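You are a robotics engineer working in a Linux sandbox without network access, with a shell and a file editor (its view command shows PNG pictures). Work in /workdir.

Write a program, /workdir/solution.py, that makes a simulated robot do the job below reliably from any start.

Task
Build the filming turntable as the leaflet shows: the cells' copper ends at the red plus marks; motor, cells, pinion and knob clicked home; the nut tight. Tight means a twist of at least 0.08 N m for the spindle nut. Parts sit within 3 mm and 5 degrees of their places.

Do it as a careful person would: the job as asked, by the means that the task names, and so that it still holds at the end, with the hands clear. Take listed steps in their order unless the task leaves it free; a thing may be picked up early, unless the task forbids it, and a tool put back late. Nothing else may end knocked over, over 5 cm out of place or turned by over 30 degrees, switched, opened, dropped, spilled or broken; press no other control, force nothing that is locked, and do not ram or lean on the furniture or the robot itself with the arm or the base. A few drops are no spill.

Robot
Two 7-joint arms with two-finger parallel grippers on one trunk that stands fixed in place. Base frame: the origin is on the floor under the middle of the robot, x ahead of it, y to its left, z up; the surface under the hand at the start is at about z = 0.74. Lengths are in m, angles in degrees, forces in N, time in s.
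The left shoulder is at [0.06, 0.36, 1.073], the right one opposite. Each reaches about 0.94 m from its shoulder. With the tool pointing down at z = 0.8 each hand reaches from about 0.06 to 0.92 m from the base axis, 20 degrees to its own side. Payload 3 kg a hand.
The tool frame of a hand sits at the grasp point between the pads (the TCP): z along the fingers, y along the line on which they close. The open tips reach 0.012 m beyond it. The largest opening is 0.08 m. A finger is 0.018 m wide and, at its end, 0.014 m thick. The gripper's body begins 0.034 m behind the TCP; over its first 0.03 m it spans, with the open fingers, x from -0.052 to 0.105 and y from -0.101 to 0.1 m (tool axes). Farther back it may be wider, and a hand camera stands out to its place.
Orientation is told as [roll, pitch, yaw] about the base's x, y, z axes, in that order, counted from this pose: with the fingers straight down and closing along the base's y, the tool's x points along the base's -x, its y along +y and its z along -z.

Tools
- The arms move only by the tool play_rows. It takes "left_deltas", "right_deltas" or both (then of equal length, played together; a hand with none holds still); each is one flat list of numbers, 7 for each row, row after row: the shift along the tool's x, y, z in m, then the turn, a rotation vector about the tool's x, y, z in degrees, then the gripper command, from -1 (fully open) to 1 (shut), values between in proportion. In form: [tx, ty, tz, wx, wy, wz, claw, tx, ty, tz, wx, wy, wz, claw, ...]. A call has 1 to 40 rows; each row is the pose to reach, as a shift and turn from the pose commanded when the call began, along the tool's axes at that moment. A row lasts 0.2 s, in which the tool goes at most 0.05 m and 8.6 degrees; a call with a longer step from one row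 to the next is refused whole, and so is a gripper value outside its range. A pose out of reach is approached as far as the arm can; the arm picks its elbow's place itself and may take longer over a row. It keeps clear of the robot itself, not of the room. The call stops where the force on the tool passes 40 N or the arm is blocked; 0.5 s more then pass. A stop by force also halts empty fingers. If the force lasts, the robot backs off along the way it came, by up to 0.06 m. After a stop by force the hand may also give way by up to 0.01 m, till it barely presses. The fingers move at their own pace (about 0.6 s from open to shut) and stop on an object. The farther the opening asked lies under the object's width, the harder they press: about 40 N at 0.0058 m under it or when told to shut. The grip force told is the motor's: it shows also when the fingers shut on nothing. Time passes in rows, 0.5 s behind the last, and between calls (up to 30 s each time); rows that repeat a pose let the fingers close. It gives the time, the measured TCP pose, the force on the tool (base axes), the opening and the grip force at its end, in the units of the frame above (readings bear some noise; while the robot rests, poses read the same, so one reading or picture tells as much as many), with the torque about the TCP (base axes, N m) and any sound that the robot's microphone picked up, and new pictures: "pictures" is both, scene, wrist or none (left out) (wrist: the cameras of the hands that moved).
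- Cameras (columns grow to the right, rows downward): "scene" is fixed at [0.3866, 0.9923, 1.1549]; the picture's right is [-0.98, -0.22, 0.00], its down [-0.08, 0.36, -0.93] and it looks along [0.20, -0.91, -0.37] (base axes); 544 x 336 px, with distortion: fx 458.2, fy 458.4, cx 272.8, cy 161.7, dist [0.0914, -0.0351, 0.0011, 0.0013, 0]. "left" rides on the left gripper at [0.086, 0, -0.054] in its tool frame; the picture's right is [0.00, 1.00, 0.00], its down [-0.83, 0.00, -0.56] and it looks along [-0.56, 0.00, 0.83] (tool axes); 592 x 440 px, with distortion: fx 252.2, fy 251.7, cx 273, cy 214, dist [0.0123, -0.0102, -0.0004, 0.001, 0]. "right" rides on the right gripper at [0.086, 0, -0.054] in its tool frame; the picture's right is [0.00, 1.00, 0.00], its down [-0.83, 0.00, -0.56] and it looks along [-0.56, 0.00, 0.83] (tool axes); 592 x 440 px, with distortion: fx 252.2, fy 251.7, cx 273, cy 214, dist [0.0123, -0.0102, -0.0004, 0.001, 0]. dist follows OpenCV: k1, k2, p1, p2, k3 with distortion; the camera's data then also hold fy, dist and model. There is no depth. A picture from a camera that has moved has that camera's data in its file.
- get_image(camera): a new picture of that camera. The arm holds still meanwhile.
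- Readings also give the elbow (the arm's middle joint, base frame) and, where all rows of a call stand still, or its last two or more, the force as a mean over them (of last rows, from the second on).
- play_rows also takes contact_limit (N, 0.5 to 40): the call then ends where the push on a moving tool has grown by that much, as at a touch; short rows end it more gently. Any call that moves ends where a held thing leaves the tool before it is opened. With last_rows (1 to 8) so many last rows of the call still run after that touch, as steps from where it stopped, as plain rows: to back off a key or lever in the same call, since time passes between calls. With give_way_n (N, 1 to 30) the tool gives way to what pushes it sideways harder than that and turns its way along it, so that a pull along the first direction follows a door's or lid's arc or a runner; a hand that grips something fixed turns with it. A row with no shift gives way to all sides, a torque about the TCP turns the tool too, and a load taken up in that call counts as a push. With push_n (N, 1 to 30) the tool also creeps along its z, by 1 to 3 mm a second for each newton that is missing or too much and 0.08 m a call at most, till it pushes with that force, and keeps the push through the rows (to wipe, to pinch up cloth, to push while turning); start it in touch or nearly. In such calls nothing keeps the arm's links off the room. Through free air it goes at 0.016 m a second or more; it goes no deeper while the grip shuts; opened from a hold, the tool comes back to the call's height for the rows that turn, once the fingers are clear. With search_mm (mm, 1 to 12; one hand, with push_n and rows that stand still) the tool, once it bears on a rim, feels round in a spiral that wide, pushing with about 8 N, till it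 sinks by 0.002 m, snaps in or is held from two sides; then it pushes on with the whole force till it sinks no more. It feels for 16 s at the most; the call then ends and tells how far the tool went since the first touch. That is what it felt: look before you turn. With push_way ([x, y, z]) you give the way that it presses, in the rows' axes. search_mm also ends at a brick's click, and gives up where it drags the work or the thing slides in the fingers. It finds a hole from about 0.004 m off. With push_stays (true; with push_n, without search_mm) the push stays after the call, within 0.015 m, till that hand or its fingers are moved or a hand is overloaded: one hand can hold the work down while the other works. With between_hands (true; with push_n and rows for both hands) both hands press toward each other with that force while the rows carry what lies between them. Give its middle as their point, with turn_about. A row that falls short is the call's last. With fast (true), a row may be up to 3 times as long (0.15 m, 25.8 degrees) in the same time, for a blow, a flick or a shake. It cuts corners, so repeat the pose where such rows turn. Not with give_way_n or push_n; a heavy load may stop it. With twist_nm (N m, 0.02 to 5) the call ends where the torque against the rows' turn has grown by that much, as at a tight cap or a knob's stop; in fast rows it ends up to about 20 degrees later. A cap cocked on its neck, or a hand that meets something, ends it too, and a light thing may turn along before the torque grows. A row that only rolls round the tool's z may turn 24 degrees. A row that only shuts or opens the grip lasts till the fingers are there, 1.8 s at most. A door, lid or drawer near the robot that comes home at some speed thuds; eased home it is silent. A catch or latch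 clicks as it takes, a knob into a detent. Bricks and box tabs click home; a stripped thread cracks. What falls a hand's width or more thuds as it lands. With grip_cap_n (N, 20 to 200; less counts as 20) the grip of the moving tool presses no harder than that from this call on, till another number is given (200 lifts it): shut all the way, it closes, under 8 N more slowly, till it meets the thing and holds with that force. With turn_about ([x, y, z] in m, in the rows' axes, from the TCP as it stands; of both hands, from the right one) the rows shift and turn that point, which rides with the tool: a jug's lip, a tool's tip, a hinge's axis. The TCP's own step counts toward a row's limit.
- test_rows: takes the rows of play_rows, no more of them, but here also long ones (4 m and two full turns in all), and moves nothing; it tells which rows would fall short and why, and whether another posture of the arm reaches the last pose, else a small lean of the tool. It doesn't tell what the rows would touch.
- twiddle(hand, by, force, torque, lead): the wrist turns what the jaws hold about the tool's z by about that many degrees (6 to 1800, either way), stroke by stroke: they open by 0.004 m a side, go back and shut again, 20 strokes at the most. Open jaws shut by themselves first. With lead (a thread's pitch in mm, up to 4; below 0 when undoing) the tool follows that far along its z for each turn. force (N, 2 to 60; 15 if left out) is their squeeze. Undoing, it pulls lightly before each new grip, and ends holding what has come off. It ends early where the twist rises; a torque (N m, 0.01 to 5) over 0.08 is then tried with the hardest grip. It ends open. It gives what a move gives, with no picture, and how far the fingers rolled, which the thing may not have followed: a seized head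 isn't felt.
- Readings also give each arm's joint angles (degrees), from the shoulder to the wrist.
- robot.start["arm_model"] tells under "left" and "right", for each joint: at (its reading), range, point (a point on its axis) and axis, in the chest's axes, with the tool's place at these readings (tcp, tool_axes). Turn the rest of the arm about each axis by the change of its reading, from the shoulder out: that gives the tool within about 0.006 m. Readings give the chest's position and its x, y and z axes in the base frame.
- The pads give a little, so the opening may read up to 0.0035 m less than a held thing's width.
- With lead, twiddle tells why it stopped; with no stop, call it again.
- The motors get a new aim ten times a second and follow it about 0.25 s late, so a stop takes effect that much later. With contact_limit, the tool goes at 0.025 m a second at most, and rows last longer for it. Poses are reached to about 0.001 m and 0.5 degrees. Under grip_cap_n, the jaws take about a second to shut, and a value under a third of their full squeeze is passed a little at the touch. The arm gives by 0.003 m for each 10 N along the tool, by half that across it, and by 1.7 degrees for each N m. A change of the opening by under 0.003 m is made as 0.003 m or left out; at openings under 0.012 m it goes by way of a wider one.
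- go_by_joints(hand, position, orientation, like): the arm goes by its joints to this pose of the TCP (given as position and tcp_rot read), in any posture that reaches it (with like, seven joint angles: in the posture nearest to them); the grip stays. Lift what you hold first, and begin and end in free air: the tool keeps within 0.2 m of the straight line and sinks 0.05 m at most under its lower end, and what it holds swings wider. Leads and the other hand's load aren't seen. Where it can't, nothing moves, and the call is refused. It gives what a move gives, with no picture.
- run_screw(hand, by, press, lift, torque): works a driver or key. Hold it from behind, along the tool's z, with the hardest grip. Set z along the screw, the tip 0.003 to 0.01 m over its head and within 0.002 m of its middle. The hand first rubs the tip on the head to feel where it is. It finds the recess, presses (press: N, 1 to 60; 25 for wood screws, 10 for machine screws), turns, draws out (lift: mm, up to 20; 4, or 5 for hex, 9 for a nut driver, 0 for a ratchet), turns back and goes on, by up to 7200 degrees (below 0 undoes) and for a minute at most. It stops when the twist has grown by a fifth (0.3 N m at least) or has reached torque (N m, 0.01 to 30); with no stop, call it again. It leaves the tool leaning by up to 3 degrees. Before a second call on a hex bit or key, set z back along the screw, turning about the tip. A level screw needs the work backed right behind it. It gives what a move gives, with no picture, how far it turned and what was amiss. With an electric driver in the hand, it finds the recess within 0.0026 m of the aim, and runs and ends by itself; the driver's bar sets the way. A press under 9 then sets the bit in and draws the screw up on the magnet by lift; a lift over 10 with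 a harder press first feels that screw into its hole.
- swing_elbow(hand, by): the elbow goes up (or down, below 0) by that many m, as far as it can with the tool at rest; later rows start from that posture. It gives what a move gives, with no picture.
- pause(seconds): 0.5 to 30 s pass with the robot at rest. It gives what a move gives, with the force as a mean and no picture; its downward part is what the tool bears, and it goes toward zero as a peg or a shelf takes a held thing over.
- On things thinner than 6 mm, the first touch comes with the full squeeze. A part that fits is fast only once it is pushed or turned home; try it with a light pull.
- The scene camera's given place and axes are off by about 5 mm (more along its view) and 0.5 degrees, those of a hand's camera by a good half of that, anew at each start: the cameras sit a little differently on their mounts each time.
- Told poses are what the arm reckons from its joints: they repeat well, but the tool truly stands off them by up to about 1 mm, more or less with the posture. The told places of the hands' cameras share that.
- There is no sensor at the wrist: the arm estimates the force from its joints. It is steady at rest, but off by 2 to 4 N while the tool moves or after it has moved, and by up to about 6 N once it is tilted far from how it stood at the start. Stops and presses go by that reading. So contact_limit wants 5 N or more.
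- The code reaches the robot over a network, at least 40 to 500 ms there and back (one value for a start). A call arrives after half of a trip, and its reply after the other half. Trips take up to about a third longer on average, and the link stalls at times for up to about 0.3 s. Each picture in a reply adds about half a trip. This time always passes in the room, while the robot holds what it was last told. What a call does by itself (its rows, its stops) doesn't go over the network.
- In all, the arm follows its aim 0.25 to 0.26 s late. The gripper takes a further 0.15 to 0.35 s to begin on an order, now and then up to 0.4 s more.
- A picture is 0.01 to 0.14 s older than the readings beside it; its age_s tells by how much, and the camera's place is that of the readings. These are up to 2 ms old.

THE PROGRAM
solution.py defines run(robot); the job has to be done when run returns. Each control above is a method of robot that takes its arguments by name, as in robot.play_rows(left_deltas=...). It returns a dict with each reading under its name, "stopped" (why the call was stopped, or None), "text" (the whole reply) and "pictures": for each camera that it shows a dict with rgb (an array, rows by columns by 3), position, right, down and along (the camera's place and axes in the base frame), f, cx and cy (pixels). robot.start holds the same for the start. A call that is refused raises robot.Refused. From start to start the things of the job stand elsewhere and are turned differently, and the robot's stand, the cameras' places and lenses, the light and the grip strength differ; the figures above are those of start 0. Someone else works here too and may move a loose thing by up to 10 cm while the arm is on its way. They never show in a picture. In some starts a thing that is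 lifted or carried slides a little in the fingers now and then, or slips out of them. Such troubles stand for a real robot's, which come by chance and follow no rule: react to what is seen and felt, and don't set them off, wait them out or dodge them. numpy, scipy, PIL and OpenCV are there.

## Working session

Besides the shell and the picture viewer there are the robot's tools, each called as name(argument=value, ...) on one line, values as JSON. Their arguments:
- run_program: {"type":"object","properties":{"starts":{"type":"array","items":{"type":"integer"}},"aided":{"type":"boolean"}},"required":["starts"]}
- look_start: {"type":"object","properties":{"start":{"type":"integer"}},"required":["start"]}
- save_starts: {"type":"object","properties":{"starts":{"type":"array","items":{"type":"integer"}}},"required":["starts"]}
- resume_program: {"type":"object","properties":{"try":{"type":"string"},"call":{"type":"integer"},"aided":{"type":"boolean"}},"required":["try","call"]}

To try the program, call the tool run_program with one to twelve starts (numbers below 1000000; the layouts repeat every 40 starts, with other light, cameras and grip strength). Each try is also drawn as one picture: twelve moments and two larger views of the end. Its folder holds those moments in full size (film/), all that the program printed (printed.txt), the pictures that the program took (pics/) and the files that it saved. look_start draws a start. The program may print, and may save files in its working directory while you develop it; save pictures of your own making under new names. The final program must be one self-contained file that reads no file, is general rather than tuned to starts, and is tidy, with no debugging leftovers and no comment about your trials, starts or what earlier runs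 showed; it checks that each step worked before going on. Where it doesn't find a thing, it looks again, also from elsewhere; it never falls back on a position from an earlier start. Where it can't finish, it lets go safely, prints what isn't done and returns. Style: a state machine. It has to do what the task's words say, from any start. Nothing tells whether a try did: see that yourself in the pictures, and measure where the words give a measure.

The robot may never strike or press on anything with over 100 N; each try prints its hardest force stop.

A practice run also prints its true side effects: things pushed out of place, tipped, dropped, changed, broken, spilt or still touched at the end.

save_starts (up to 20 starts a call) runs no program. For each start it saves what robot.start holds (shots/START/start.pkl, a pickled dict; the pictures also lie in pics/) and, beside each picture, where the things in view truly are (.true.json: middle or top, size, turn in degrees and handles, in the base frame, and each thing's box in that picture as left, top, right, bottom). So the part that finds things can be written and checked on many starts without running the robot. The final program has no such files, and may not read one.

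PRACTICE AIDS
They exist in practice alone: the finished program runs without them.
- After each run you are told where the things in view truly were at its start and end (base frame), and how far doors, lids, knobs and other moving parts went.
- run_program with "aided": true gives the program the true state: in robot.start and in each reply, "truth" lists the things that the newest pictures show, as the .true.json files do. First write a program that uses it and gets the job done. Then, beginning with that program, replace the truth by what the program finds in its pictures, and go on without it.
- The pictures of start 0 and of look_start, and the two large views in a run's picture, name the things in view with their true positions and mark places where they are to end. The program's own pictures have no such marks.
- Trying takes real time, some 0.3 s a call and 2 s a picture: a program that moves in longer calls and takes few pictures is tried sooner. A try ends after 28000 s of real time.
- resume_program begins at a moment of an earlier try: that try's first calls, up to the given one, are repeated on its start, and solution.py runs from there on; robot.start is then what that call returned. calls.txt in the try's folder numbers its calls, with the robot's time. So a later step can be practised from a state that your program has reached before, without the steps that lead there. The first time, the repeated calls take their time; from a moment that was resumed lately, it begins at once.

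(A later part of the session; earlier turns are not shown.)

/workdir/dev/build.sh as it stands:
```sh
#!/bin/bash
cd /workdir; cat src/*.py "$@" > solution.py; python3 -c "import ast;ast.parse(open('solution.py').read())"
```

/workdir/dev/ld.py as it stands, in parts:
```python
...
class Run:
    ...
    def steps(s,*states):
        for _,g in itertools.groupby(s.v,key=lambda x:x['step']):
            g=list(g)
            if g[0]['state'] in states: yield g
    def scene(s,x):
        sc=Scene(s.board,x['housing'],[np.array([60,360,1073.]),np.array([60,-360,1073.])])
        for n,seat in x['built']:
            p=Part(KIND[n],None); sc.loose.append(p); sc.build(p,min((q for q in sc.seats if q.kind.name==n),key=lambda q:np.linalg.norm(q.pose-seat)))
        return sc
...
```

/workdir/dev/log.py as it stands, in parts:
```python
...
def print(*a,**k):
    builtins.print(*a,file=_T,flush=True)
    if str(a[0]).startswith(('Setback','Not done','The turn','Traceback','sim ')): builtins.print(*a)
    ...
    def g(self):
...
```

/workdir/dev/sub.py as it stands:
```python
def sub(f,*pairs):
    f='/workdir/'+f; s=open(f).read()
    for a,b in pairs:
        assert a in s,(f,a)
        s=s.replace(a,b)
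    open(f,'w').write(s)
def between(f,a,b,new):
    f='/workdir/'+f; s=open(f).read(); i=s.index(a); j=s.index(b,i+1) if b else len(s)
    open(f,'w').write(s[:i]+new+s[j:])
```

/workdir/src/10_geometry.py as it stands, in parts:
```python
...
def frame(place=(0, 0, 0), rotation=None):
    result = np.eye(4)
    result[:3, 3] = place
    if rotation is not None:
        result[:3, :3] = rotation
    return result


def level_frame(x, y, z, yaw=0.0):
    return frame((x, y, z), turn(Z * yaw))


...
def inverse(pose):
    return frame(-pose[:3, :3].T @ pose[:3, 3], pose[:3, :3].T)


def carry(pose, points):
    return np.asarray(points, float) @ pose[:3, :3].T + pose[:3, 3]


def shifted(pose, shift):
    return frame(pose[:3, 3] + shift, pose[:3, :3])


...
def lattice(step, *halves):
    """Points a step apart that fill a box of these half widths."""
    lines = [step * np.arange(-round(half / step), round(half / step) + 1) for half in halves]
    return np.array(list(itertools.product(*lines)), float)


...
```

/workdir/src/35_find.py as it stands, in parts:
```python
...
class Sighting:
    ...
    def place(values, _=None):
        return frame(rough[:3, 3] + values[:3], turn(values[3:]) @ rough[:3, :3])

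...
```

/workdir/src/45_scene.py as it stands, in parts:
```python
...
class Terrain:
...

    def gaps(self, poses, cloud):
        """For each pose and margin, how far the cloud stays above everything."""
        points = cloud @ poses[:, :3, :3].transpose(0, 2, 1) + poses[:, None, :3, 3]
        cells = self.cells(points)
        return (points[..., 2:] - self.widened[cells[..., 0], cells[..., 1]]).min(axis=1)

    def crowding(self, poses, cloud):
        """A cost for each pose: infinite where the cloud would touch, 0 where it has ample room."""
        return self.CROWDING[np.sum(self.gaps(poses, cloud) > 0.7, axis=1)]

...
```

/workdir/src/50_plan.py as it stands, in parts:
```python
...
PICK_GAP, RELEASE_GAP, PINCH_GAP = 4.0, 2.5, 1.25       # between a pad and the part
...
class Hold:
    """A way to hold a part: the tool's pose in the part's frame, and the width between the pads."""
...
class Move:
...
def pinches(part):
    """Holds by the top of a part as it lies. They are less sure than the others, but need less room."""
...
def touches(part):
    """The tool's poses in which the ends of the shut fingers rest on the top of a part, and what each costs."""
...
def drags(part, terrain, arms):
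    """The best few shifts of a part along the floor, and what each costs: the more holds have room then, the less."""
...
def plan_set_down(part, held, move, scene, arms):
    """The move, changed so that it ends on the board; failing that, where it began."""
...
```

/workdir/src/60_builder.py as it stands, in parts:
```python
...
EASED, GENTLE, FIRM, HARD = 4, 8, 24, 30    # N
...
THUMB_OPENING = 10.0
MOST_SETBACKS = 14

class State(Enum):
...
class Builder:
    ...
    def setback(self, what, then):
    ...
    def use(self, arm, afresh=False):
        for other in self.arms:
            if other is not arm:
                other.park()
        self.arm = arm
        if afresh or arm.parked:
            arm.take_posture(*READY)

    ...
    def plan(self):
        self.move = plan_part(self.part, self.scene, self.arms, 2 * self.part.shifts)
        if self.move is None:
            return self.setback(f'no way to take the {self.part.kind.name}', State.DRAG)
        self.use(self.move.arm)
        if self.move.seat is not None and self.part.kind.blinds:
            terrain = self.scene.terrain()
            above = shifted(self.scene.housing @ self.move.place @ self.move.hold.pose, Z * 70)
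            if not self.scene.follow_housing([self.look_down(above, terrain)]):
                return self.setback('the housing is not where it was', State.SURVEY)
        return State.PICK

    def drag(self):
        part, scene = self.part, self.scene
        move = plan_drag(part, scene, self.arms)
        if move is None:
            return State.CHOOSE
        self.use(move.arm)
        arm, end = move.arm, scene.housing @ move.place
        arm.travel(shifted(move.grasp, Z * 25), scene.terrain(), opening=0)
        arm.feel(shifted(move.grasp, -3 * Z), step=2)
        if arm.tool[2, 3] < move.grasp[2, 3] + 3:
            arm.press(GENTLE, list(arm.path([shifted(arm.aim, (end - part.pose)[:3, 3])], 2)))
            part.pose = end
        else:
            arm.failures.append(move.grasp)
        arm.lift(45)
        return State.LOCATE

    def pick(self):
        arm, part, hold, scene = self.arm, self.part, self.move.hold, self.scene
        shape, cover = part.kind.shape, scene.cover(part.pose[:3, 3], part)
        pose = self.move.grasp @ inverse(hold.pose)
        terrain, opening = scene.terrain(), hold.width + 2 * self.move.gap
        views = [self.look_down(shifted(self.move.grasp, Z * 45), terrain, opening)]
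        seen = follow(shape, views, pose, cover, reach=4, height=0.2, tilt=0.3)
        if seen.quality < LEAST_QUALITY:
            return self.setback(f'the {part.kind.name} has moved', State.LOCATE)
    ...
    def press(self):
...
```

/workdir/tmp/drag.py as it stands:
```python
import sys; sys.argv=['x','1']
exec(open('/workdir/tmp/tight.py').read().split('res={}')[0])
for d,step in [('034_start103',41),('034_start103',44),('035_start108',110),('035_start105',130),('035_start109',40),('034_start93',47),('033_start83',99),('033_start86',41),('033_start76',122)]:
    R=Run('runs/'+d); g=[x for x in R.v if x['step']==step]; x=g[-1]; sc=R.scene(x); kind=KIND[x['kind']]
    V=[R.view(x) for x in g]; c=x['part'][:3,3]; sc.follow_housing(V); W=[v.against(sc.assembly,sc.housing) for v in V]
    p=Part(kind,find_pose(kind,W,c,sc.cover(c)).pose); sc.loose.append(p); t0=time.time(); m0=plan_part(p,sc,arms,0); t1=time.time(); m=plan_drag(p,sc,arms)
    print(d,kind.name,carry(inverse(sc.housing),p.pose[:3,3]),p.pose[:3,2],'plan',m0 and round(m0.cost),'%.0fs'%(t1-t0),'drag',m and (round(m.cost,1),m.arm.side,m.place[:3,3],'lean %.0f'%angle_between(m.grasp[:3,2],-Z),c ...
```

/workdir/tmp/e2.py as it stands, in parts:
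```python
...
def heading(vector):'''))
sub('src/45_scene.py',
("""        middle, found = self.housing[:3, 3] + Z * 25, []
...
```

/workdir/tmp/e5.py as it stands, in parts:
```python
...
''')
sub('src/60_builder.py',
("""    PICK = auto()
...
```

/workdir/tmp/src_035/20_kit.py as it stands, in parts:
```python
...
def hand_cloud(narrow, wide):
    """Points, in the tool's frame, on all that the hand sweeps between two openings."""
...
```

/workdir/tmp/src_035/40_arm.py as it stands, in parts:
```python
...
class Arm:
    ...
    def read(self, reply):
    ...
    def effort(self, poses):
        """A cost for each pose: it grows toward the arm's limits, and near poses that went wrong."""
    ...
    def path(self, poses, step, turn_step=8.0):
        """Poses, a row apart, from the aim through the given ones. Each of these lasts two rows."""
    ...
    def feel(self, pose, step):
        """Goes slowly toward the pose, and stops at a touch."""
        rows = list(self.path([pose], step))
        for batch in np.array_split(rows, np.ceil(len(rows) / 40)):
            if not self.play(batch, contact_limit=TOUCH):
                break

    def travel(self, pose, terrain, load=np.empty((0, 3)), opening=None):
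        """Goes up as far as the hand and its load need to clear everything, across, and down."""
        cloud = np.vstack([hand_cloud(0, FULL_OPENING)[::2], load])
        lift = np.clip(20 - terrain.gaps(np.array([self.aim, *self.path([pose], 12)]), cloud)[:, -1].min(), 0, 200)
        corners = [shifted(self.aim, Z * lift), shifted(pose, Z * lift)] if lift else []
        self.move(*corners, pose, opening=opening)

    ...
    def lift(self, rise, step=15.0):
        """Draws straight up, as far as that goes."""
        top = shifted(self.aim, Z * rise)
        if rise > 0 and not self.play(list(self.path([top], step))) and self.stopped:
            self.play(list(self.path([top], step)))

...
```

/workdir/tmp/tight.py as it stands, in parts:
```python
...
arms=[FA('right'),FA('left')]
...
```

```bash
cd /workdir && cat > tmp/e6.py <<'EOF'
exec(open('/workdir/dev/sub.py').read())
between('src/50_plan.py','def drags(','def plan_set_down(','''def drags(part, terrain, arms):
    """Shifts of a part along the floor, and what each costs: the nearer it ends to where holds have room, the less."""
    cloud, shifts = carry(part.pose, part.kind.shape.cloud[::3]), lattice(3, 33, 33, 0)
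    cells = terrain.cells(cloud + np.linspace(0, 1, 9)[:, None, None, None] * shifts[:, None])
    blocked = terrain.heights[cells[..., 0], cells[..., 1]] > cloud[:, 2] + 2
    shifts = shifts[np.mean(blocked > blocked[0], axis=2).max(axis=0) < 0.05]
    slides, room = np.array([frame(shift) for shift in shifts]), np.full(len(shifts), 1e-9)
    options = list(pinches(part))
    for hold in options[::len(options) // 300 + 1]:
        tool, hand = part.pose @ hold.pose, hand_cloud(hold.width, hold.width + 2 * PINCH_GAP)
        if min(arm.effort(tool[None]) for arm in arms) < np.inf:
            room += 1 / terrain.crowding(slides, carry(tool, hand[hand[:, 2] > -20])).clip(2)
    costs = np.min(np.linalg.norm(shifts[:, None] - shifts, axis=2) / 2 - 2 * np.log(room), axis=1)
    lengths = np.linalg.norm(shifts, axis=1)
    return [(shift, cost + length / 10) for shift, cost, length in zip(shifts, costs, lengths) if length > 5]


def plan_drag(part, scene, arms):
    """Draws a part that can't be gripped by its top to a better place. None if even that can't be done."""
    terrain, hand, best = scene.terrain(part), hand_cloud(0, 0), None
    poses, costs = map(np.array, zip(*touches(part)))
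    efforts = np.array([arm.effort(poses) + 0.5 * arm.parked for arm in arms])
    costs += efforts.min(axis=0)
    start = terrain.crowding(poses, hand[hand[:, 2] > -20])
    chosen = [k for k in np.argsort(costs + start)[:120] if costs[k] + start[k] < np.inf]
    for shift, cost in sorted(drags(part, terrain, arms), key=lambda pair: pair[1])[:80] if chosen else ():
        totals = cost + costs[chosen] + start[chosen] / 2
        if totals.min() >= (best.cost if best else np.inf):
            break
        totals += np.max([terrain.crowding(frame(share * shift) @ poses[chosen], hand[::2])
                          for share in np.linspace(0, 1, 5)], axis=0) / 2
        if totals.min() < (best.cost if best else np.inf):
            k = chosen[totals.argmin()]
            best = Move(totals.min(), arms[efforts[:, k].argmin()], Hold(inverse(part.pose) @ poses[k], 0), poses[k],
                        inverse(scene.housing) @ shifted(part.pose, shift), None)
    return best


''')
EOF
python3 tmp/e6.py; OMP_NUM_THREADS=1 python3 tmp/drag.py; python3 dev/resume.py 034_start103:212; dev/build.sh dev/log.py tmp/h.py
```

```text
034_start103 pinion [ 16.05 -74.79  10.82] [0. 0. 1.] plan None 4s drag (np.float64(15.5), 'right', array([ 30.39, -64.77,  10.82]), 'lean 12', array([-3.  , -8.13, 18.27])) 2s
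034_start103 pinion [ 14.58 -74.56  11.13] [ 0.35 -0.06  0.93] plan None 4s drag (np.float64(20.1), 'right', array([ 37.89, -63.91,  11.1 ]), 'lean 12', array([ 1.18,  4.28, 20.26])) 3s
035_start108 roller [ 39.92 -44.23  13.38] [-0.98  0.21  0.  ] plan None 8s drag (np.float64(11.4), 'right', array([ 45.92, -44.23,  13.39]), 'lean 0', array([ 6.,  9., 20.])) 4s
035_start105 roller [-23.54  61.88  13.49] [-0.63  0.78  0.  ] plan None 11s drag (np.float64(2.1), 'left', array([-8.49, 52.98, 13.49]), 'lean 0', array([ 3., -0., 20.])) 6s
035_start109 cell [-36.7  -65.63  12.81] [ 0.87 -0.49 -0.  ] plan None 8s drag (np.float64(1.2), 'left', array([-40.02, -38.66,  12.81]), 'lean 0', array([ 7.56, -7.72, 19.1 ])) 3s
034_start93 cell [ 13.32 -16.32  12.78] [-0.99 -0.13  0.  ] plan None 8s drag (np.float64(-1.6), 'left', array([ -4.58, -19.86,  12.73]), 'lean 12', array([ 1.54,  2.01, 19.1 ])) 5s
033_start83 roller [-39.02 -30.93  13.77] [-0.95 -0.31  0.  ] plan None 10s drag (np.float64(0.5), 'left', array([-36.02, -36.93,  13.78]), 'lean 0', array([-3., -0., 20.])) 4s
033_start86 pinion [21.86  8.11 14.43] [-0.97  0.25  0.01] plan 29 3s drag (np.float64(-4.1), 'right', array([21.9 ,  2.11, 14.43]), 'lean 0', array([ 0.08,  0.02, 21.04])) 6s
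033_start76 knob [-68.3    0.12  13.75] [ 0.   -0.02 -1.  ] plan 61 6s drag (np.float64(2.1), 'left', array([-68.35,   6.12,  13.75]), 'lean 0', array([ 0.15,  0.63, 20.2 ])) 3s
```

resume_program(try="034_start103", call=212, aided=true)

```text
start 103: the program ran to its end; ended at 515 s after 81 calls; force stops 0; side effects: none; picture: runs/036_start103/film.png
truly, at the start (base frame, m): small gear middle [0.506, -0.215, 0.746], turned 163.0 degrees; large gear middle [0.776, -0.301, 0.755], turned -132.0 degrees; orange roller middle [0.681, 0.12, 0.756], turned -173.0 degrees; orange roller middle [0.804, -0.037, 0.756], turned 94.0 degrees; orange roller middle [0.825, 0.073, 0.756], turned 38.0 degrees; black platter middle [0.719, 0.372, 0.759], turned 41.0 degrees; display plinth middle [0.737, -0.149, 0.764], turned -12.0 degrees; gear motor middle [0.521, 0.055, 0.753], turned -3.0 degrees; green cell middle [0.503, 0.136, 0.747], turned -88.0 degrees; green cell middle [0.645, 0.16, 0.759], turned -90.0 degrees; brass pinion middle [0.67, -0.155, 0.759], turned -90.0 degrees; speed knob middle [0.641, -0.331, 0.756], turned 5.0 degrees; spindle nut middle [0.848, -0.261, 0.754], turned 133.0 degrees; turntable housing middle [0.657, -0.005, 0.78], turned -90.0 degrees; blue kit board middle [0.705, -0.005, 0.753], turned -90.0 degrees; turntable leaflet middle [0.975, -0.005, 0.873], turned -90.0 degrees
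truly, at the end (base frame, m): small gear middle [0.506, -0.215, 0.746], turned 163.0 degrees; large gear middle [0.776, -0.301, 0.755], turned -132.0 degrees; orange roller middle [0.681, 0.12, 0.756], turned -173.0 degrees; orange roller middle [0.804, -0.037, 0.756], turned 94.0 degrees; orange roller middle [0.825, 0.073, 0.756], turned 38.0 degrees; black platter middle [0.719, 0.372, 0.759], turned 41.0 degrees; display plinth middle [0.737, -0.149, 0.764], turned -12.0 degrees; gear motor middle [0.673, -0.059, 0.767], turned -6.0 degrees; green cell middle [0.723, 0.008, 0.765], turned -94.0 degrees; green cell middle [0.633, 0.014, 0.765], turned -94.0 degrees; brass pinion middle [0.673, -0.059, 0.777], turned -13.0 degrees; speed knob middle [0.641, -0.331, 0.756], turned 5.0 degrees; spindle nut middle [0.848, -0.261, 0.754], turned 133.0 degrees
Setback: no way to take the pinion
Setback: no way to take the pinion
Setback: the pinion has moved
Not done: small gear, large gear, roller, knob, platter, nut, plinth
sim 515 s, cpu 29 s, rss 885 MB, elbow out [279, 271]
```

```bash
cd /workdir && cut -c1-220 runs/036_start103/trace.txt; python3 dev/resume.py 035_start109:134; dev/build.sh dev/log.py tmp/h.py
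```

```text
 375 c21 SURVEY  H [676.6  -6.5 748.1] yaw -4.0 board [704.8  -4.1] pla[717 370] pli[ 737 -149] lar[ 776 -301] sma[ 506 -215] rol[825  74] rol[680 121] rol[803 -37] pin[687 -83] nut[ 849 -261] kno[ 643 -330]
        errors pla 3 pli 1 lar 0 sma 1 rol 2 rol 2 rol 1 pin 1 nut 1 kno 3
 396 c30 LOCATE pinion [686.9 -82.5 760.5] tilt 19 yaw -15  err [-1.1 -0.5  2.5] true tilt 0 yaw -85.0
Setback: no way to take the pinion
 396 c30 PLAN pinion 
       {'contact_limit': 6}  F [1.4 2.  0. ] w 0.0 
       {'push_n': 8}  F [-5.8 -1.5  7.7] w 0.0 
 420 c35 DRAG pinion to [ 38.2 -61.1  12.8] at [ 41.5 -56.2  68.7]
 428 c40 LOCATE pinion [704.2 -74.4 759.4] tilt 0 yaw 0  err [ 0.2 -0.4  1.4] true tilt 0 yaw -85.0
Setback: no way to take the pinion
 428 c40 PLAN pinion 
       {'contact_limit': 6}  F [0.9 2.1 1.1] w 0.0 touch
       {'push_n': 8}  F [ 1.1 -4.   8.5] w 0.0 
 449 c44 DRAG pinion to [ 33.  -38.5  11.2] at [ 37.4 -29.7  66.3]
 458 c49 LOCATE pinion [707.4 -50.7 758.4] tilt 0 yaw 0  err [0.4 0.3 0.4] true tilt 0 yaw -85.0
 458 c49 PLAN pinion right cost 4.5 lean 0/0 seat w 17 in hand [ 0.  0. 10.]
Setback: the pinion has moved
 462 c51 PICK pinion 
 468 c55 LOCATE pinion [707.6 -50.6 758.6] tilt 0 yaw 0  err [0.6 0.4 0.6] true tilt 0 yaw -85.0
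 468 c55 PLAN pinion right cost 3.9 lean 5/5 seat w 17 in hand [ 0.  0. 10.]
       {'contact_limit': 6}  F [1.3 1.  0.7] w 25.3 
 481 c62 PICK pinion held [0.6 0.  9.4] pitch 0.1 w 15.7 true [ 1.2 -0.4 10.7]
 492 c68 ALIGN pinion held [0.6 0.  9.4] pitch 0.1 w 15.8 true [ 1.1  0.  10.5] H [677.1  -6.7 748.3] yaw -4.1 q 0.36 true [677.   -6.3] -4.0 REL [-0.8  0.2 -0.9] tilt 0
       {'contact_limit': 6}  rise 7.1 F [ 0.   0.2 -0.1] w 15.7 touch
       {'push_n': 8}  rise 1.9 F [-1.2  0.6  6. ] w 15.7 
 496 c70 INSERT pinion 
       {'push_n': 8}  rise 1.9 F [-0.7  0.8  8. ] w 15.7 
       {'push_n': 24}  rise -2.3 F [-3.  -0.6 20.1] w 15.8  heard: snap
       {'push_n': 4}  rise -2.3 F [3.2 1.2 6. ] w 15.8 
 506 c75 PRESS pinion 
 510 c79 CHECK pinion  H [676.9  -6.5 748.3] yaw -4.2 q 0.39 true [677.   -7.3] -4.0 | off [-0.   0.1  0.2] ang 0.5 q 0.47 true off [-0.1 -0.6  0.3] tilt 0
 515 c81 FINISH pinion 
Not done: small gear, large gear, roller, knob, platter, nut, plinth
sim 515 s, cpu 29 s, rss 885 MB, elbow out [279, 271]
```

resume_program(try="035_start109", call=134, aided=true)

```text
start 109: the program ran to its end; ended at 785 s after 159 calls; force stops 2, the hardest at 40 N; side effects: none; picture: runs/037_start109/film.png
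truly, at the start (base frame, m): small gear middle [0.526, -0.106, 0.746], turned -2.0 degrees; large gear middle [0.828, -0.197, 0.755], turned 23.0 degrees; orange roller middle [0.8, 0.135, 0.756], turned 173.0 degrees; orange roller middle [0.849, 0.076, 0.756], turned -3.0 degrees; orange roller middle [0.83, 0.011, 0.756], turned -3.0 degrees; black platter middle [0.736, 0.433, 0.763], turned -95.0 degrees; display plinth middle [0.769, -0.054, 0.764], turned -167.0 degrees; gear motor middle [0.541, -0.154, 0.761], turned 33.0 degrees; green cell middle [0.561, 0.227, 0.755], turned -34.0 degrees; green cell middle [0.628, 0.229, 0.755], turned -87.0 degrees; brass pinion middle [0.67, -0.055, 0.759], turned -90.0 degrees; speed knob middle [0.64, -0.291, 0.756], turned 48.0 degrees; spindle nut middle [0.68, -0.236, 0.754], turned -22.0 degrees; turntable housing middle [0.657, 0.095, 0.78], turned -90.0 degrees; blue kit board middle [0.705, 0.095, 0.753], turned -90.0 degrees
truly, at the end (base frame, m): small gear middle [0.526, -0.106, 0.746], turned -2.0 degrees; large gear middle [0.829, -0.196, 0.755], turned 23.0 degrees; orange roller middle [0.801, 0.136, 0.756], turned 173.0 degrees; orange roller middle [0.85, 0.077, 0.756], turned -3.0 degrees; orange roller middle [0.831, 0.012, 0.756], turned -4.0 degrees; black platter middle [0.737, 0.434, 0.763], turned -95.0 degrees; display plinth middle [0.77, -0.053, 0.764], turned -167.0 degrees; gear motor middle [0.674, 0.044, 0.767], turned 102.0 degrees; green cell middle [0.561, 0.228, 0.755], turned -34.0 degrees; green cell middle [0.635, 0.043, 0.761], turned -29.0 degrees; brass pinion middle [0.671, -0.054, 0.759], turned -90.0 degrees; speed knob middle [0.641, -0.29, 0.756], turned 48.0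 degrees; spindle nut middle [0.681, -0.235, 0.754], turned -22.0 degrees
Setback: no way to take the cell
Setback: no way to take the cell
Setback: no way to take the cell
Setback: no way to take the cell
Setback: no way to take the cell
Setback: no way to take the cell
Setback: no way to take the cell
Setback: no way to take the cell
Setback: no way to take the cell
Setback: no way to take the cell
Setback: no way to take the cell
Setback: no way to take the cell
Setback: no way to take the cell
Setback: no way to take the cell
Setback: no way to take the cell
Not done: cell, pinion, small gear, large gear, roller, knob, platter, nut, plinth
sim 785 s, cpu 220 s, rss 690 MB, elbow out [180, 370]
```

```bash
cd /workdir && grep -v Setback runs/037_start109/trace.txt | grep -v PLAN | cut -c1-200 | head -64
```

```text
 278 c21 SURVEY  H [674.8  94.1 747.8] yaw -0.4 board [705.1  94.9] pla[737 434] pli[771 -55] lar[ 828 -198] cel[561 228] cel[637  29] sma[ 526 -107] rol[852  77] rol[833  11] rol[800 137] pin[671 -55
        errors pla 1 pli 3 lar 1 cel 1 cel 2 sma 2 rol 4 rol 4 rol 2 pin 3 nut 1 kno 2
 291 c26 LOCATE cell [638.   28.8 762. ] tilt 90 yaw -29  err [ 1.  -0.2  1. ] true tilt 38 yaw -30.0
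       {'contact_limit': 6}  F [1.8 1.  0.5] w 0.0 touch
       {'push_n': 8}  F [ 2.8 -0.8  2.3] w 0.0 
 318 c30 DRAG cell to [-38.2 -39.8  13.4] at [-32.  -35.2  67. ]
 325 c35 LOCATE cell [638.   37.5 762. ] tilt 90 yaw -28  err [1.  0.5 1. ] true tilt 45 yaw -28.0
       {'contact_limit': 6}  F [2.3 1.2 0. ] w 0.0 touch
       {'push_n': 8}  F [ 0.6 -3.3  7.7] w 0.0 
 350 c39 DRAG cell to [-37.7 -45.9  13.7] at [-35.1 -46.2  72.3]
 357 c43 LOCATE cell [638.3  39.6 760.1] tilt 90 yaw -33  err [ 1.3 -0.4 -0.9] true tilt 63 yaw -32.0
       {'contact_limit': 6}  F [ 1.2 -0.1  0.5] w 0.0 touch
       {'push_n': 8}  F [ 1.4 -0.2  0.2] w 0.0 
 383 c47 DRAG cell to [-40.4 -31.7  11.8] at [-35.6 -31.9  73. ]
 389 c51 LOCATE cell [634.6  40.9 761.4] tilt 90 yaw -29  err [ 0.6 -0.1  0.4] true tilt 99 yaw -29.0
       {'contact_limit': 6}  F [ 0.9 -0.3  1.3] w 0.0 touch
       {'push_n': 8}  F [1.2 3.2 6.4] w 0.0 
 419 c56 DRAG cell to [-37.9 -36.4  13. ] at [-35.6 -33.5  72.2]
 434 c64 LOCATE cell [633.7  39.2 761.8] tilt 90 yaw -29  err [-0.3 -1.8  0.8] true tilt 153 yaw -28.0
       {'contact_limit': 6}  F [-0.9  0.8  6.9] w 0.0 
       {'push_n': 8}  F [-2.6 -0.4  5.9] w 0.0 the force on the tool passed its limit at 40 N (the readings are from after the stop)
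 459 c69 DRAG cell to [-40.6 -39.9  13.3] at [-33.7 -41.3  77.3]
 465 c73 LOCATE cell [634.4  38.  761.5] tilt 90 yaw -28  err [ 0.4 -1.   0.5] true tilt 153 yaw -29.0
       {'contact_limit': 6}  F [ 1.4 -0.4  0.4] w 0.0 touch
       {'push_n': 8}  F [ 2.7 -7.8  9.1] w 0.0 
 491 c77 DRAG cell to [-40.2 -44.3  13.3] at [-38.2 -44.5  72.9]
 496 c81 LOCATE cell [634.5  41.6 760.8] tilt 90 yaw -29  err [ 0.5 -1.4 -0.2] true tilt 171 yaw -29.0
       {'contact_limit': 6}  F [-0.3  1.5  0.6] w 0.0 touch
       {'push_n': 8}  F [ 0.4 -4.7  7.8] w 0.0 
 522 c85 DRAG cell to [-39.9 -40.9  12.9] at [-37.3 -38.8  72.9]
 527 c89 LOCATE cell [634.6  41.6 761.7] tilt 90 yaw -29  err [-0.4 -1.4  0.7] true tilt 160 yaw -29.0
       {'contact_limit': 6}  F [ 0.6 -0.3  2. ] w 0.0 touch
       {'push_n': 8}  F [ 0.6 -4.2  8.1] w 0.0 
 554 c94 DRAG cell to [-39.8 -40.9  13.4] at [-38.1 -38.2  73.5]
 561 c99 LOCATE cell [634.2  41.1 761.7] tilt 90 yaw -29  err [ 0.2 -1.9  0.7] true tilt 153 yaw -29.0
       {'contact_limit': 6}  F [1.6 1.8 0.2] w 0.0 touch
       {'push_n': 8}  F [ 0.7 -6.7  8.1] w 0.0 
 587 c103 DRAG cell to [-40.  -44.4  13.4] at [-35.9 -46.7  72.9]
 593 c107 LOCATE cell [634.3  40.8 760.7] tilt 90 yaw -29  err [ 0.3 -1.2 -0.3] true tilt 153 yaw -29.0
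       {'contact_limit': 6}  F [0.  0.2 7. ] w 0.0 
       {'push_n': 8}  F [1.9 1.7 1.9] w 0.0 the force on the tool passed its limit at 40 N (the readings are from after the stop)
 617 c111 DRAG cell to [-40.4 -36.   12.7] at [-33.9 -43.4  77. ]
 623 c115 LOCATE cell [634.8  41.3 761.2] tilt 90 yaw -29  err [-0.2 -1.7  0.2] true tilt 135 yaw -29.0
       {'contact_limit': 6}  F [1.  0.  1.5] w 0.0 touch
       {'push_n': 8}  F [ 2.7 -4.1  7.1] w 0.0 
 649 c119 DRAG cell to [-39.8 -41.4  13.2] at [-37.4 -39.7  73.1]
 658 c124 LOCATE cell [634.7  42.1 761.4] tilt 90 yaw -29  err [-0.3 -0.9  0.4] true tilt 120 yaw -29.0
       {'contact_limit': 6}  F [1.4 1.1 1.5] w 0.0 touch
       {'push_n': 8}  F [ 0.8 -7.4  8.4] w 0.0 
 684 c128 DRAG cell to [-39.8 -41.   13.1] at [-37.  -39.3  74.1]
 699 c136 LOCATE cell [635.4  43.  760.4] tilt 90 yaw -29  err [ 1.4 -0.  -0.6] true tilt 117 yaw -29.0
       {'contact_limit': 6}  F [ 0.9 -1.  -0.5] w 0.0 touch
       {'push_n': 8}  F [ 2.7 -0.4 -0.3] w 0.0 
 725 c141 DRAG cell to [-40.2 -35.5  12.3] at [-32.5 -33.   71.7]
 732 c146 LOCATE cell [635.   42.  761.1] tilt 90 yaw -28  err [1.  0.  0.1] true tilt 81 yaw -29.0
       {'contact_limit': 6}  F [ 1.3  0.4 -0.1] w 0.0 touch
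       {'push_n': 8}  F [ 0.8 -9.3  8. ] w 0.0 
 760 c151 DRAG cell to [-40.6 -36.4  12.9] at [-33.4 -34.7  71.7]
 767 c156 LOCATE cell [635.8  43.1 761.3] tilt 90 yaw -28  err [0.8 0.1 0.3] true tilt 45 yaw -29.0
 781 c157 RECOVER cell 
 785 c159 FINISH cell 
Not done: cell, pinion, small gear, large gear, roller, knob, platter, nut, plinth
sim 785 s, cpu 220 s, rss 690 MB, elbow out [180, 370]
```

```bash
cd /workdir && cat > tmp/e7.py <<'EOF'
exec(open('/workdir/dev/sub.py').read())
between('src/50_plan.py','def drags(','def plan_set_down(','''def glide(part, change):
    """The motion that shifts a part by x and y and turns it about its own middle by the yaw."""
    middle = frame(part.pose[:3, 3])
    return middle @ level_frame(change[0], change[1], 0, change[2]) @ inverse(middle)


def drags(part, terrain, arms):
    """Glides of a part over the floor, with their costs: the nearer one ends to where holds have room, the better."""
    cloud = carry(part.pose, part.kind.shape.cloud[::2])
    scale = np.array([1, 1, np.radians(part.kind.shape.radius)])
    changes = lattice(3, 30, 30, 0 if abs(part.pose[2, 2]) > 0.9 else 6) * (1, 1, 7)
    inside = terrain.covers(cloud + 2 * Z)
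    for share in np.linspace(1, 0, 8, endpoint=False):
        met = np.array([terrain.covers(carry(glide(part, share * change), cloud) + 2 * Z) for change in changes])
        changes = changes[np.mean(met > inside, axis=1) < 0.012]
    motions, room = np.array([glide(part, change) for change in changes]), np.full(len(changes), 1e-9)
    options = list(pinches(part))
    for hold in options[::len(options) // 200 + 1]:
        tool, hand = part.pose @ hold.pose, hand_cloud(hold.width, hold.width + 2 * PINCH_GAP)
        if min(arm.effort(tool[None]) for arm in arms) < np.inf:
            room += 1 / terrain.crowding(motions, carry(tool, hand[hand[:, 2] > -20][::2])).clip(2)
    costs = np.min(np.linalg.norm((changes[:, None] - changes) * scale, axis=2) / 2 - 2 * np.log(room), axis=1)
    lengths = np.linalg.norm(changes * scale, axis=1)
    costs += lengths / 10 + np.abs(changes[:, 2]) / 20
    return [(changes[k], costs[k]) for k in np.argsort(costs) if lengths[k] > 4]


def plan_drag(part, scene, arms):
    """Draws a part that can't be gripped by its top to a better place. None if even that can't be done."""
    terrain, hand, best = scene.terrain(part), hand_cloud(0, 0), None
    poses, costs = map(np.array, zip(*touches(part)))
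    strains = np.array([arm.effort(poses) + 0.5 * arm.parked for arm in arms])
    costs += strains.min(axis=0) + terrain.crowding(poses, hand[hand[:, 2] > -20]) / 2
    chosen = [k for k in np.argsort(costs)[:120] if costs[k] < np.inf]
    for change, cost in drags(part, terrain, arms)[:100] if chosen else ():
        if best and cost + costs.min() >= best.cost:
            break
        totals = cost + costs[chosen] + np.max([terrain.crowding(glide(part, share * change) @ poses[chosen], hand[::2])
                                                for share in np.linspace(0, 1, 5)], axis=0) / 2
        if totals.min() < (best.cost if best else np.inf):
            k = chosen[totals.argmin()]
            best = Move(totals.min(), arms[strains[:, k].argmin()], Hold(inverse(part.pose) @ poses[k], 0), poses[k],
                        inverse(scene.housing) @ glide(part, change) @ part.pose, None)
    return best


''')
sub('src/45_scene.py',("    def gaps(self, poses, cloud):",'''    def covers(self, points):
        return self.heights[tuple(self.cells(points).T)] > points[:, 2]

    def gaps(self, poses, cloud):'''))
between('src/60_builder.py','    def drag(self):','    def pick(self):','''    def drag(self):
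        part, scene = self.part, self.scene
        move = plan_drag(part, scene, self.arms)
        if move is None:
            return State.CHOOSE
        self.use(move.arm)
        arm, motion = move.arm, scene.housing @ move.place @ inverse(part.pose)
        arm.travel(shifted(move.grasp, Z * 25), scene.terrain(), opening=0)
        arm.feel(shifted(move.grasp, -3 * Z), step=2)
        if arm.tool[2, 3] < move.grasp[2, 3] + 3:
            arm.press(GENTLE, list(arm.path([motion @ arm.aim], step=1.5, turn_step=2)))
            part.pose = shifted(part.pose, (motion @ part.pose - part.pose)[:3, 3] / 2)
        arm.lift(45)
        arm.failures.append(move.grasp)
        return State.LOCATE

''')
EOF
python3 tmp/e7.py; sed -i "s/m.place\[:3,3\],/m.place[:3,3],'turn %.0f'%turn_vector((sc.housing@m.place@inverse(p.pose))[:3,:3])[2],/" tmp/drag.py; sed -i "s/('035_start109',40),/('035_start109',40),('037_start109',8),/" tmp/drag.py;  python3 - <<'EOF'
exec(open('/workdir/dev/ld.py').read())
R=Run('runs/037_start109'); print([(g[0]['step'],g[0]['state']) for g in R.steps('LOCATE')][:5])
EOF
```

```text
[(3, 'LOCATE'), (6, 'LOCATE'), (9, 'LOCATE'), (12, 'LOCATE'), (15, 'LOCATE')]
```

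```bash
cd /workdir && sed -i "s/('037_start109',8)/('037_start109',9)/" tmp/drag.py; OMP_NUM_THREADS=1 python3 tmp/drag.py;  python3 dev/resume.py 035_start109:134; dev/build.sh dev/log.py tmp/h.py
```

```text
034_start103 pinion [ 16.05 -74.79  10.82] [0. 0. 1.] plan None 4s drag (np.float64(12.5), 'right', array([ 30.39, -64.77,  10.82]), 'turn 0', 'lean 12', array([-3.  , -8.13, 18.27])) 2s
034_start103 pinion [ 14.58 -74.56  11.13] [ 0.35 -0.06  0.93] plan None 4s drag (np.float64(18.8), 'right', array([ 34.9 , -64.12,  11.09]), 'turn 0', 'lean 12', array([ 2.63, -0.01, 18.26])) 2s
035_start108 roller [ 39.92 -44.23  13.38] [-0.98  0.21  0.  ] plan None 8s drag (np.float64(7.2), 'right', array([ 39.92, -41.23,  13.38]), 'turn 21', 'lean 0', array([ 6.,  9., 20.])) 3s
035_start105 roller [-23.54  61.88  13.49] [-0.63  0.78  0.  ] plan None 9s drag (np.float64(1.9), 'left', array([-5.47, 50.  , 13.48]), 'turn 21', 'lean 0', array([ 3., -0., 20.])) 10s
035_start109 cell [-36.7  -65.63  12.81] [ 0.87 -0.49 -0.  ] plan None 8s drag (np.float64(6.6), 'left', array([-33.84, -53.59,  12.79]), 'turn -21', 'lean 0', array([-3.02, -2.02, 19.1 ])) 2s
037_start109 cell [-37.09 -55.72  11.91] [ 0.84 -0.54  0.  ] plan None 8s drag (np.float64(6.6), 'left', array([-25.05, -58.56,  11.92]), 'turn -21', 'lean 0', array([-0.26, -2.  , 19.1 ])) 2s
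034_start93 cell [ 13.32 -16.32  12.78] [-0.99 -0.13  0.  ] plan None 8s drag (np.float64(-1.6), 'left', array([ -1.4 , -25.76,  12.75]), 'turn -0', 'lean 12', array([-1.8 ,  1.97, 19.57])) 4s
033_start83 roller [-39.02 -30.93  13.77] [-0.95 -0.31  0.  ] plan None 10s drag (np.float64(0.5), 'left', array([-39.02, -36.93,  13.79]), 'turn -0', 'lean 0', array([ 3.,  3., 20.])) 4s
033_start86 pinion [21.86  8.11 14.43] [-0.97  0.25  0.01] plan 29 3s drag (np.float64(-3.7), 'right', array([18.88,  5.09, 14.43]), 'turn 0', 'lean 0', array([ 0.07,  0.03, 21.04])) 6s
033_start76 knob [-68.3    0.12  13.75] [ 0.   -0.02 -1.  ] plan 61 6s drag (np.float64(0.4), 'left', array([-65.35,   6.15,  13.75]), 'turn 0', 'lean 0', array([ 0.15,  0.63, 20.2 ])) 2s
```

resume_program(try="035_start109", call=134, aided=true)

```text
start 109: the program ran to its end; ended at 902 s after 221 calls; force stops 2, the hardest at 40 N; side effects: none; picture: runs/038_start109/film.png
truly, at the start (base frame, m): small gear middle [0.526, -0.106, 0.746], turned -2.0 degrees; large gear middle [0.828, -0.197, 0.755], turned 23.0 degrees; orange roller middle [0.8, 0.135, 0.756], turned 173.0 degrees; orange roller middle [0.849, 0.076, 0.756], turned -3.0 degrees; orange roller middle [0.83, 0.011, 0.756], turned -3.0 degrees; black platter middle [0.736, 0.433, 0.763], turned -95.0 degrees; display plinth middle [0.769, -0.054, 0.764], turned -167.0 degrees; gear motor middle [0.541, -0.154, 0.761], turned 33.0 degrees; green cell middle [0.561, 0.227, 0.755], turned -34.0 degrees; green cell middle [0.628, 0.229, 0.755], turned -87.0 degrees; brass pinion middle [0.67, -0.055, 0.759], turned -90.0 degrees; speed knob middle [0.64, -0.291, 0.756], turned 48.0 degrees; spindle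 nut middle [0.68, -0.236, 0.754], turned -22.0 degrees; turntable housing middle [0.657, 0.095, 0.78], turned -90.0 degrees; blue kit board middle [0.705, 0.095, 0.753], turned -90.0 degrees
truly, at the end (base frame, m): small gear middle [0.526, -0.106, 0.746], turned -2.0 degrees; large gear middle [0.829, -0.196, 0.755], turned 23.0 degrees; orange roller middle [0.801, 0.136, 0.756], turned 173.0 degrees; orange roller middle [0.85, 0.077, 0.756], turned -3.0 degrees; orange roller middle [0.831, 0.012, 0.756], turned -4.0 degrees; black platter middle [0.737, 0.434, 0.763], turned -95.0 degrees; display plinth middle [0.77, -0.053, 0.764], turned -167.0 degrees; gear motor middle [0.676, 0.044, 0.767], turned 102.0 degrees; green cell middle [0.561, 0.227, 0.755], turned -34.0 degrees; green cell middle [0.631, 0.114, 0.765], turned -90.0 degrees; brass pinion middle [0.671, -0.054, 0.759], turned -90.0 degrees; speed knob middle [0.641, -0.29, 0.756], turned 48.0 degrees; spindle nut middle [0.681, -0.235, 0.754], turned -22.0 degrees
Setback: no way to take the cell
Setback: no way to take the cell
Setback: no way to take the cell
Setback: no way to take the cell
Setback: no way to take the cell
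Setback: no way to take the cell
Setback: no way to take the cell
Setback: no way to take the cell
Setback: no way to take the cell
Setback: no way to take the cell
Setback: no way to take the cell
Setback: no way to take the cell
Setback: no way to take the cell
Not done: cell, pinion, small gear, large gear, roller, knob, platter, nut, plinth
sim 901 s, cpu 214 s, rss 629 MB, elbow out [180, 371]
```

```bash
cd /workdir && grep -v Setback runs/038_start109/trace.txt | cut -c1-170 | head -50; python3 dev/resume.py 034_start93:160; dev/build.sh dev/log.py tmp/h.py
```

```text
 278 c21 SURVEY  H [674.8  94.3 747.9] yaw -0.5 board [705.1  94.9] pla[736 434] pli[771 -55] lar[ 828 -198] cel[559 228] cel[637  29] sma[ 527 -107] rol[852  76] rol[833
        errors pla 2 pli 3 lar 1 cel 3 cel 3 sma 4 rol 4 rol 4 rol 2 pin 2 nut 1 kno 1
 291 c26 LOCATE cell [638.2  28.3 761.5] tilt 90 yaw -29  err [ 1.2 -0.7  0.5] true tilt 38 yaw -30.0
 291 c26 PLAN cell 
       {'contact_limit': 6}  F [1.1 2.1 1.5] w 0.0 touch
       {'push_n': 8}  F [1.8 1.2 8.7] w 0.0 
 317 c31 DRAG cell to [-33.1 -64.   13.2] at [-25.2 -60.5  74.2]
 324 c36 LOCATE cell [642.7  31.4 761.8] tilt 90 yaw -33  err [0.7 0.4 0.8] true tilt 9 yaw -34.0
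 324 c36 PLAN cell 
       {'contact_limit': 6}  F [ 2.3 -0.2  1.4] w 0.0 touch
       {'push_n': 8}  F [ 0.6 -2.7  7.4] w 0.0 
 352 c41 DRAG cell to [-31.6 -57.9  13.3] at [-26.  -46.6  72.9]
 367 c49 LOCATE cell [643.2  34.6 760.9] tilt 90 yaw -37  err [ 0.2 -1.4 -0.1] true tilt 27 yaw -37.0
 367 c49 PLAN cell 
       {'contact_limit': 6}  F [ 1.1  0.6 -0.1] w 0.0 touch
       {'push_n': 8}  F [-3.3  1.7  7.1] w 0.0 
 394 c53 DRAG cell to [-28.4 -59.3  12.9] at [-23.1 -59.9  72. ]
 404 c60 LOCATE cell [647.5  35.8 761. ] tilt 90 yaw -44  err [ 0.5 -1.2 -0. ] true tilt 45 yaw -45.0
 404 c60 PLAN cell 
       {'contact_limit': 6}  F [1.3 0.3 0.9] w 0.0 touch
       {'push_n': 8}  F [ 3.8 -1.6  8.4] w 0.0 
 441 c69 DRAG cell to [-28.7 -56.5  12.6] at [-28.2 -56.2  72.4]
 447 c74 LOCATE cell [647.7  38.4 761.9] tilt 90 yaw -44  err [1.7 1.4 0.9] true tilt 45 yaw -45.0
 447 c74 PLAN cell 
       {'contact_limit': 6}  F [ 0.4 -0.6  1.1] w 0.0 touch
       {'push_n': 8}  F [ 1.6 -2.3  8.3] w 0.0 
 472 c78 DRAG cell to [-29.3 -55.4  13.3] at [-35.5 -53.1  72.4]
 478 c82 LOCATE cell [646.5  39.  761.5] tilt 90 yaw -45  err [0.5 1.  0.5] true tilt 45 yaw -45.0
 478 c82 PLAN cell 
       {'contact_limit': 6}  F [1.1 1.4 0.8] w 0.0 touch
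       {'push_n': 8}  F [ 2.6 -3.8  9.5] w 0.0 
 514 c91 DRAG cell to [-30.4 -54.7  13.1] at [-30.  -54.6  71.6]
 524 c97 LOCATE cell [644.6  38.  761.3] tilt 90 yaw -45  err [-0.4 -1.   0.3] true tilt 45 yaw -45.0
 524 c97 PLAN cell 
       {'contact_limit': 6}  F [2.  0.3 1.7] w 0.0 touch
       {'push_n': 8}  F [ 3.6 -3.1  7.8] w 0.0 
 549 c101 DRAG cell to [-31.4 -54.3  13.1] at [-31.2 -54.4  73.9]
 556 c105 LOCATE cell [643.6  39.5 761.1] tilt 90 yaw -46  err [-0.4 -1.5  0.1] true tilt 45 yaw -46.0
 556 c105 PLAN cell 
       {'contact_limit': 6}  F [1.3 0.2 1.7] w 0.0 touch
       {'push_n': 8}  F [3.  0.5 0.4] w 2.8 the force on the tool passed its limit at 40 N (the readings are from after the stop)
 584 c109 DRAG cell to [-28.1 -40.9  13.2] at [-27.7 -39.2  79.8]
 590 c113 LOCATE cell [643.5  47.6 761.2] tilt 90 yaw -63  err [ 0.5 -1.4  0.2] true tilt 63 yaw -63.0
 590 c113 PLAN cell 
       {'contact_limit': 6}  F [1.7 0.1 0.1] w 0.0 touch
       {'push_n': 8}  F [ 0.1 -5.3  8.5] w 0.0 
 624 c120 DRAG cell to [-28.4 -34.5  13.1] at [-26.1 -22.1  74.2]
 633 c126 LOCATE cell [644.1  62.3 762.5] tilt 90 yaw -72  err [1.1 1.3 1.5] true tilt 112 yaw -73.0
 633 c126 PLAN cell 
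       {'contact_limit': 6}  F [-0.8  0.8  1.8] w 0.0 touch
```

resume_program(try="034_start93", call=160, aided=true)

```text
start 93: the program ran to its end; ended at 470 s after 92 calls; force stops 0; side effects: none; picture: runs/039_start93/film.png
truly, at the start (base frame, m): small gear middle [0.481, -0.113, 0.751], turned 173.0 degrees; large gear middle [0.633, -0.258, 0.755], turned 21.0 degrees; orange roller middle [0.65, 0.26, 0.762], turned -90.0 degrees; orange roller middle [0.743, 0.162, 0.756], turned -122.0 degrees; orange roller middle [0.75, 0.08, 0.756], turned -112.0 degrees; black platter middle [0.715, 0.457, 0.761], turned -12.0 degrees; display plinth middle [0.765, -0.091, 0.764], turned 153.0 degrees; gear motor middle [0.416, -0.178, 0.753], turned -93.0 degrees; green cell middle [0.496, 0.226, 0.755], turned 60.0 degrees; green cell middle [0.595, 0.26, 0.759], turned -90.0 degrees; brass pinion middle [0.62, -0.055, 0.759], turned -90.0 degrees; speed knob middle [0.56, -0.176, 0.756], turned 176.0 degrees; spindle nut middle [0.729, -0.215, 0.754], turned -158.0 degrees; turntable housing middle [0.607, 0.095, 0.78], turned -90.0 degrees; blue kit board middle [0.655, 0.095, 0.753], turned -90.0 degrees
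truly, at the end (base frame, m): small gear middle [0.481, -0.113, 0.751], turned 173.0 degrees; large gear middle [0.633, -0.258, 0.755], turned 20.0 degrees; orange roller middle [0.651, 0.26, 0.762], turned -90.0 degrees; orange roller middle [0.744, 0.162, 0.756], turned -122.0 degrees; orange roller middle [0.751, 0.08, 0.756], turned -112.0 degrees; black platter middle [0.716, 0.457, 0.761], turned -12.0 degrees; display plinth middle [0.766, -0.091, 0.764], turned 153.0 degrees; gear motor middle [0.625, 0.043, 0.767], turned -24.0 degrees; green cell middle [0.58, 0.113, 0.765], turned -89.0 degrees; green cell middle [0.634, 0.077, 0.761], turned -160.0 degrees; brass pinion middle [0.621, -0.055, 0.759], turned -90.0 degrees; speed knob middle [0.56, -0.176, 0.756], turned 176.0 degrees; spindle nut middle [0.729, -0.215, 0.754], turned -159.0 degrees
Setback: no way to take the cell
Setback: no good grip on the cell
Not done: cell, pinion, small gear, large gear, roller, knob, platter, nut, plinth
sim 470 s, cpu 43 s, rss 680 MB, elbow out [177, 372]
```

```bash
cd /workdir && grep -v Setback runs/039_start93/trace.txt | cut -c1-170 | head -40; grep  "no way" -B1 runs/035_start105/trace.txt | cut -c1-160 | grep roller | head -2
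```

```text
 299 c21 SURVEY  H [625.4  96.3 747.2] yaw -0.3 board [654.7  97.3] pla[717 458] pli[766 -91] lar[ 633 -257] cel[497 227] cel[640  79] sma[ 482 -113] rol[743 164] rol[751
        errors pla 3 pli 2 lar 1 cel 2 cel 2 sma 5 rol 2 rol 2 rol 2 pin 2 nut 1 kno 1
 318 c28 LOCATE cell [639.8  78.8 760.9] tilt 90 yaw -174  err [ 0.8  1.8 -0.1] true tilt 11 yaw -174.0
 318 c28 PLAN cell 
       {'contact_limit': 6}  F [ 0.3 -0.3  1.5] w 0.0 touch
       {'push_n': 8}  F [ 3.7 -0.6  8. ] w 0.0 
 343 c32 DRAG cell to [  6.1 -20.8  13. ] at [ -2.  -27.   72.2]
 355 c38 LOCATE cell [635.   70.7 761. ] tilt 90 yaw -174  err [-0.   0.7  0. ] true tilt 54 yaw -173.0
 355 c38 PLAN cell left cost 24.4 lean 20/20 PINCH w 49 in hand [ 0.   0.1 11.7]
       {'contact_limit': 6}  F [-0.1 -1.   0.2] w 51.9 
 384 c47 PICK cell 
 390 c51 LOCATE cell [496.9 227.3 755.2] tilt 90 yaw 59  err [-0.1  1.3  0.2] true tilt 9 yaw 60.0
 390 c51 PLAN cell left cost 5.3 lean 0/0 STAGE w 14 in hand [0.  0.  6.5]
       {'contact_limit': 6}  F [-0.5 -0.3  0.9] w 22.2 
 405 c57 PICK cell held [0.2 0.  6.6] pitch 0.0 w 13.2 true [-0.6 -0.4  6.6]
       {'contact_limit': 6}  rise -0.7 F [-0.5 -0.1  5.1] w 13.2 
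 416 c62 SET_DOWN cell 
 421 c66 LOCATE cell [540.  -60.  755.2] tilt 90 yaw -0  err [1.  1.  0.2] true tilt 9 yaw 0.0
 421 c66 PLAN cell left cost 4.3 lean 15/15 seat w 14 in hand [0. 0. 8.]
       {'contact_limit': 6}  F [-0.9  0.7  0.7] w 22.2 
 436 c73 PICK cell held [-0.3  0.   8.3] pitch 0.2 w 12.9 true [ 0.3 -2.4  8. ]
 448 c80 ALIGN cell held [-0.3  0.   8.3] pitch 0.2 w 12.9 true [0.  0.2 7.9] H [626.   95.  747.7] yaw 0.1 q 0.30 true [625.  94.] 0.0 REL [-1.3 -1.1  0.4] tilt 3
       {'contact_limit': 6}  rise 9.6 F [-0.3 -0.2  0.3] w 12.9 touch
       {'push_n': 8}  rise 2.4 F [-2.5 -0.9  4.7] w 12.9 
 452 c82 INSERT cell 
       {'push_n': 8}  rise 0.3 F [-2.6 -0.6  6.5] w 12.9  heard: snap
       {'push_n': 4}  rise 0.3 F [-1.7 -0.7  4.1] w 12.9 
 460 c86 PRESS cell 
 465 c90 CHECK cell  H [626.   95.8 747.7] yaw -0.2 q 0.33 true [625.  95.] 0.0 | off [ 0.1 -0.6  0. ] ang 1.0 q 0.44 true off [-1.1 -1.   0.3] tilt 3
 470 c92 FINISH cell 
Not done: cell, pinion, small gear, large gear, roller, knob, platter, nut, plinth
sim 470 s, cpu 43 s, rss 680 MB, elbow out [177, 372]
1103 c558 LOCATE roller [600.4 104.4 761.6] tilt 90 yaw 129  err [-0.6 -0.6 -0.4] true tilt 67 yaw 128.0
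Setback: no way to take the roller
```

```bash
cd /workdir && cat > tmp/e8.py <<'EOF'
exec(open('/workdir/dev/sub.py').read())
sub('src/60_builder.py',("step=1.5, turn_step=2)))","step=1.5, turn_step=2)), contact_limit=2 * GENTLE)"),
("MOST_SETBACKS = 14","MOST_SETBACKS = 20"),
("""        if self.move is None:
            return self.setback(f'no way to take the {self.part.kind.name}', State.DRAG)
""","""        if self.move is None or self.move.gap == PINCH_GAP and self.part.troubles % 3 == 2:
            return self.setback(f'no room to take the {self.part.kind.name}', State.DRAG)
"""))
EOF
python3 tmp/e8.py; python3 dev/resume.py 035_start105:558; dev/build.sh dev/log.py tmp/h.py
```

```text
(no output)
```

resume_program(try="035_start105", call=558, aided=true)

```text
start 105: the program ran to its end; ended at 1286 s after 85 calls; force stops 0; side effects: none; picture: runs/040_start105/film.png
truly, at the start (base frame, m): small gear middle [0.475, -0.083, 0.746], turned 13.0 degrees; large gear middle [0.698, -0.258, 0.755], turned -170.0 degrees; orange roller middle [0.781, 0.098, 0.756], turned -38.0 degrees; orange roller middle [0.794, 0.2, 0.756], turned -156.0 degrees; orange roller middle [0.771, 0.009, 0.756], turned 130.0 degrees; black platter middle [0.648, 0.399, 0.762], turned 31.0 degrees; display plinth middle [0.68, -0.13, 0.764], turned -111.0 degrees; gear motor middle [0.51, -0.179, 0.761], turned -9.0 degrees; green cell middle [0.477, 0.255, 0.747], turned -83.0 degrees; green cell middle [0.569, 0.165, 0.755], turned 22.0 degrees; brass pinion middle [0.62, -0.105, 0.759], turned -90.0 degrees; speed knob middle [0.52, -0.334, 0.756], turned -11.0 degrees; spindle nut middle [0.693, -0.327, 0.754], turned 24.0 degrees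; turntable housing middle [0.607, 0.045, 0.78], turned -90.0 degrees; blue kit board middle [0.655, 0.045, 0.753], turned -90.0 degrees
truly, at the end (base frame, m): small gear middle [0.643, 0.004, 0.778], turned 33.0 degrees; large gear middle [0.624, 0.044, 0.779], turned -59.0 degrees; orange roller middle [0.625, 0.113, 0.778], turned -90.0 degrees; orange roller middle [0.684, 0.008, 0.778], turned 150.0 degrees; orange roller middle [0.563, 0.008, 0.778], turned 29.0 degrees; black platter middle [0.648, 0.399, 0.762], turned 31.0 degrees; display plinth middle [0.68, -0.13, 0.764], turned -111.0 degrees; gear motor middle [0.624, -0.009, 0.767], turned 61.0 degrees; green cell middle [0.669, 0.061, 0.765], turned -90.0 degrees; green cell middle [0.579, 0.062, 0.765], turned -90.0 degrees; brass pinion middle [0.624, -0.009, 0.777], turned -34.0 degrees; speed knob middle [0.52, -0.334, 0.756], turned -11.0 degrees; spindle nut middle [0.693, -0.327, 0.754], turned 24.0 degrees
Setback: no room to take the roller
Not done: knob, platter, nut, plinth
sim 1286 s, cpu 31 s, rss 981 MB, elbow out [229, 321]
```

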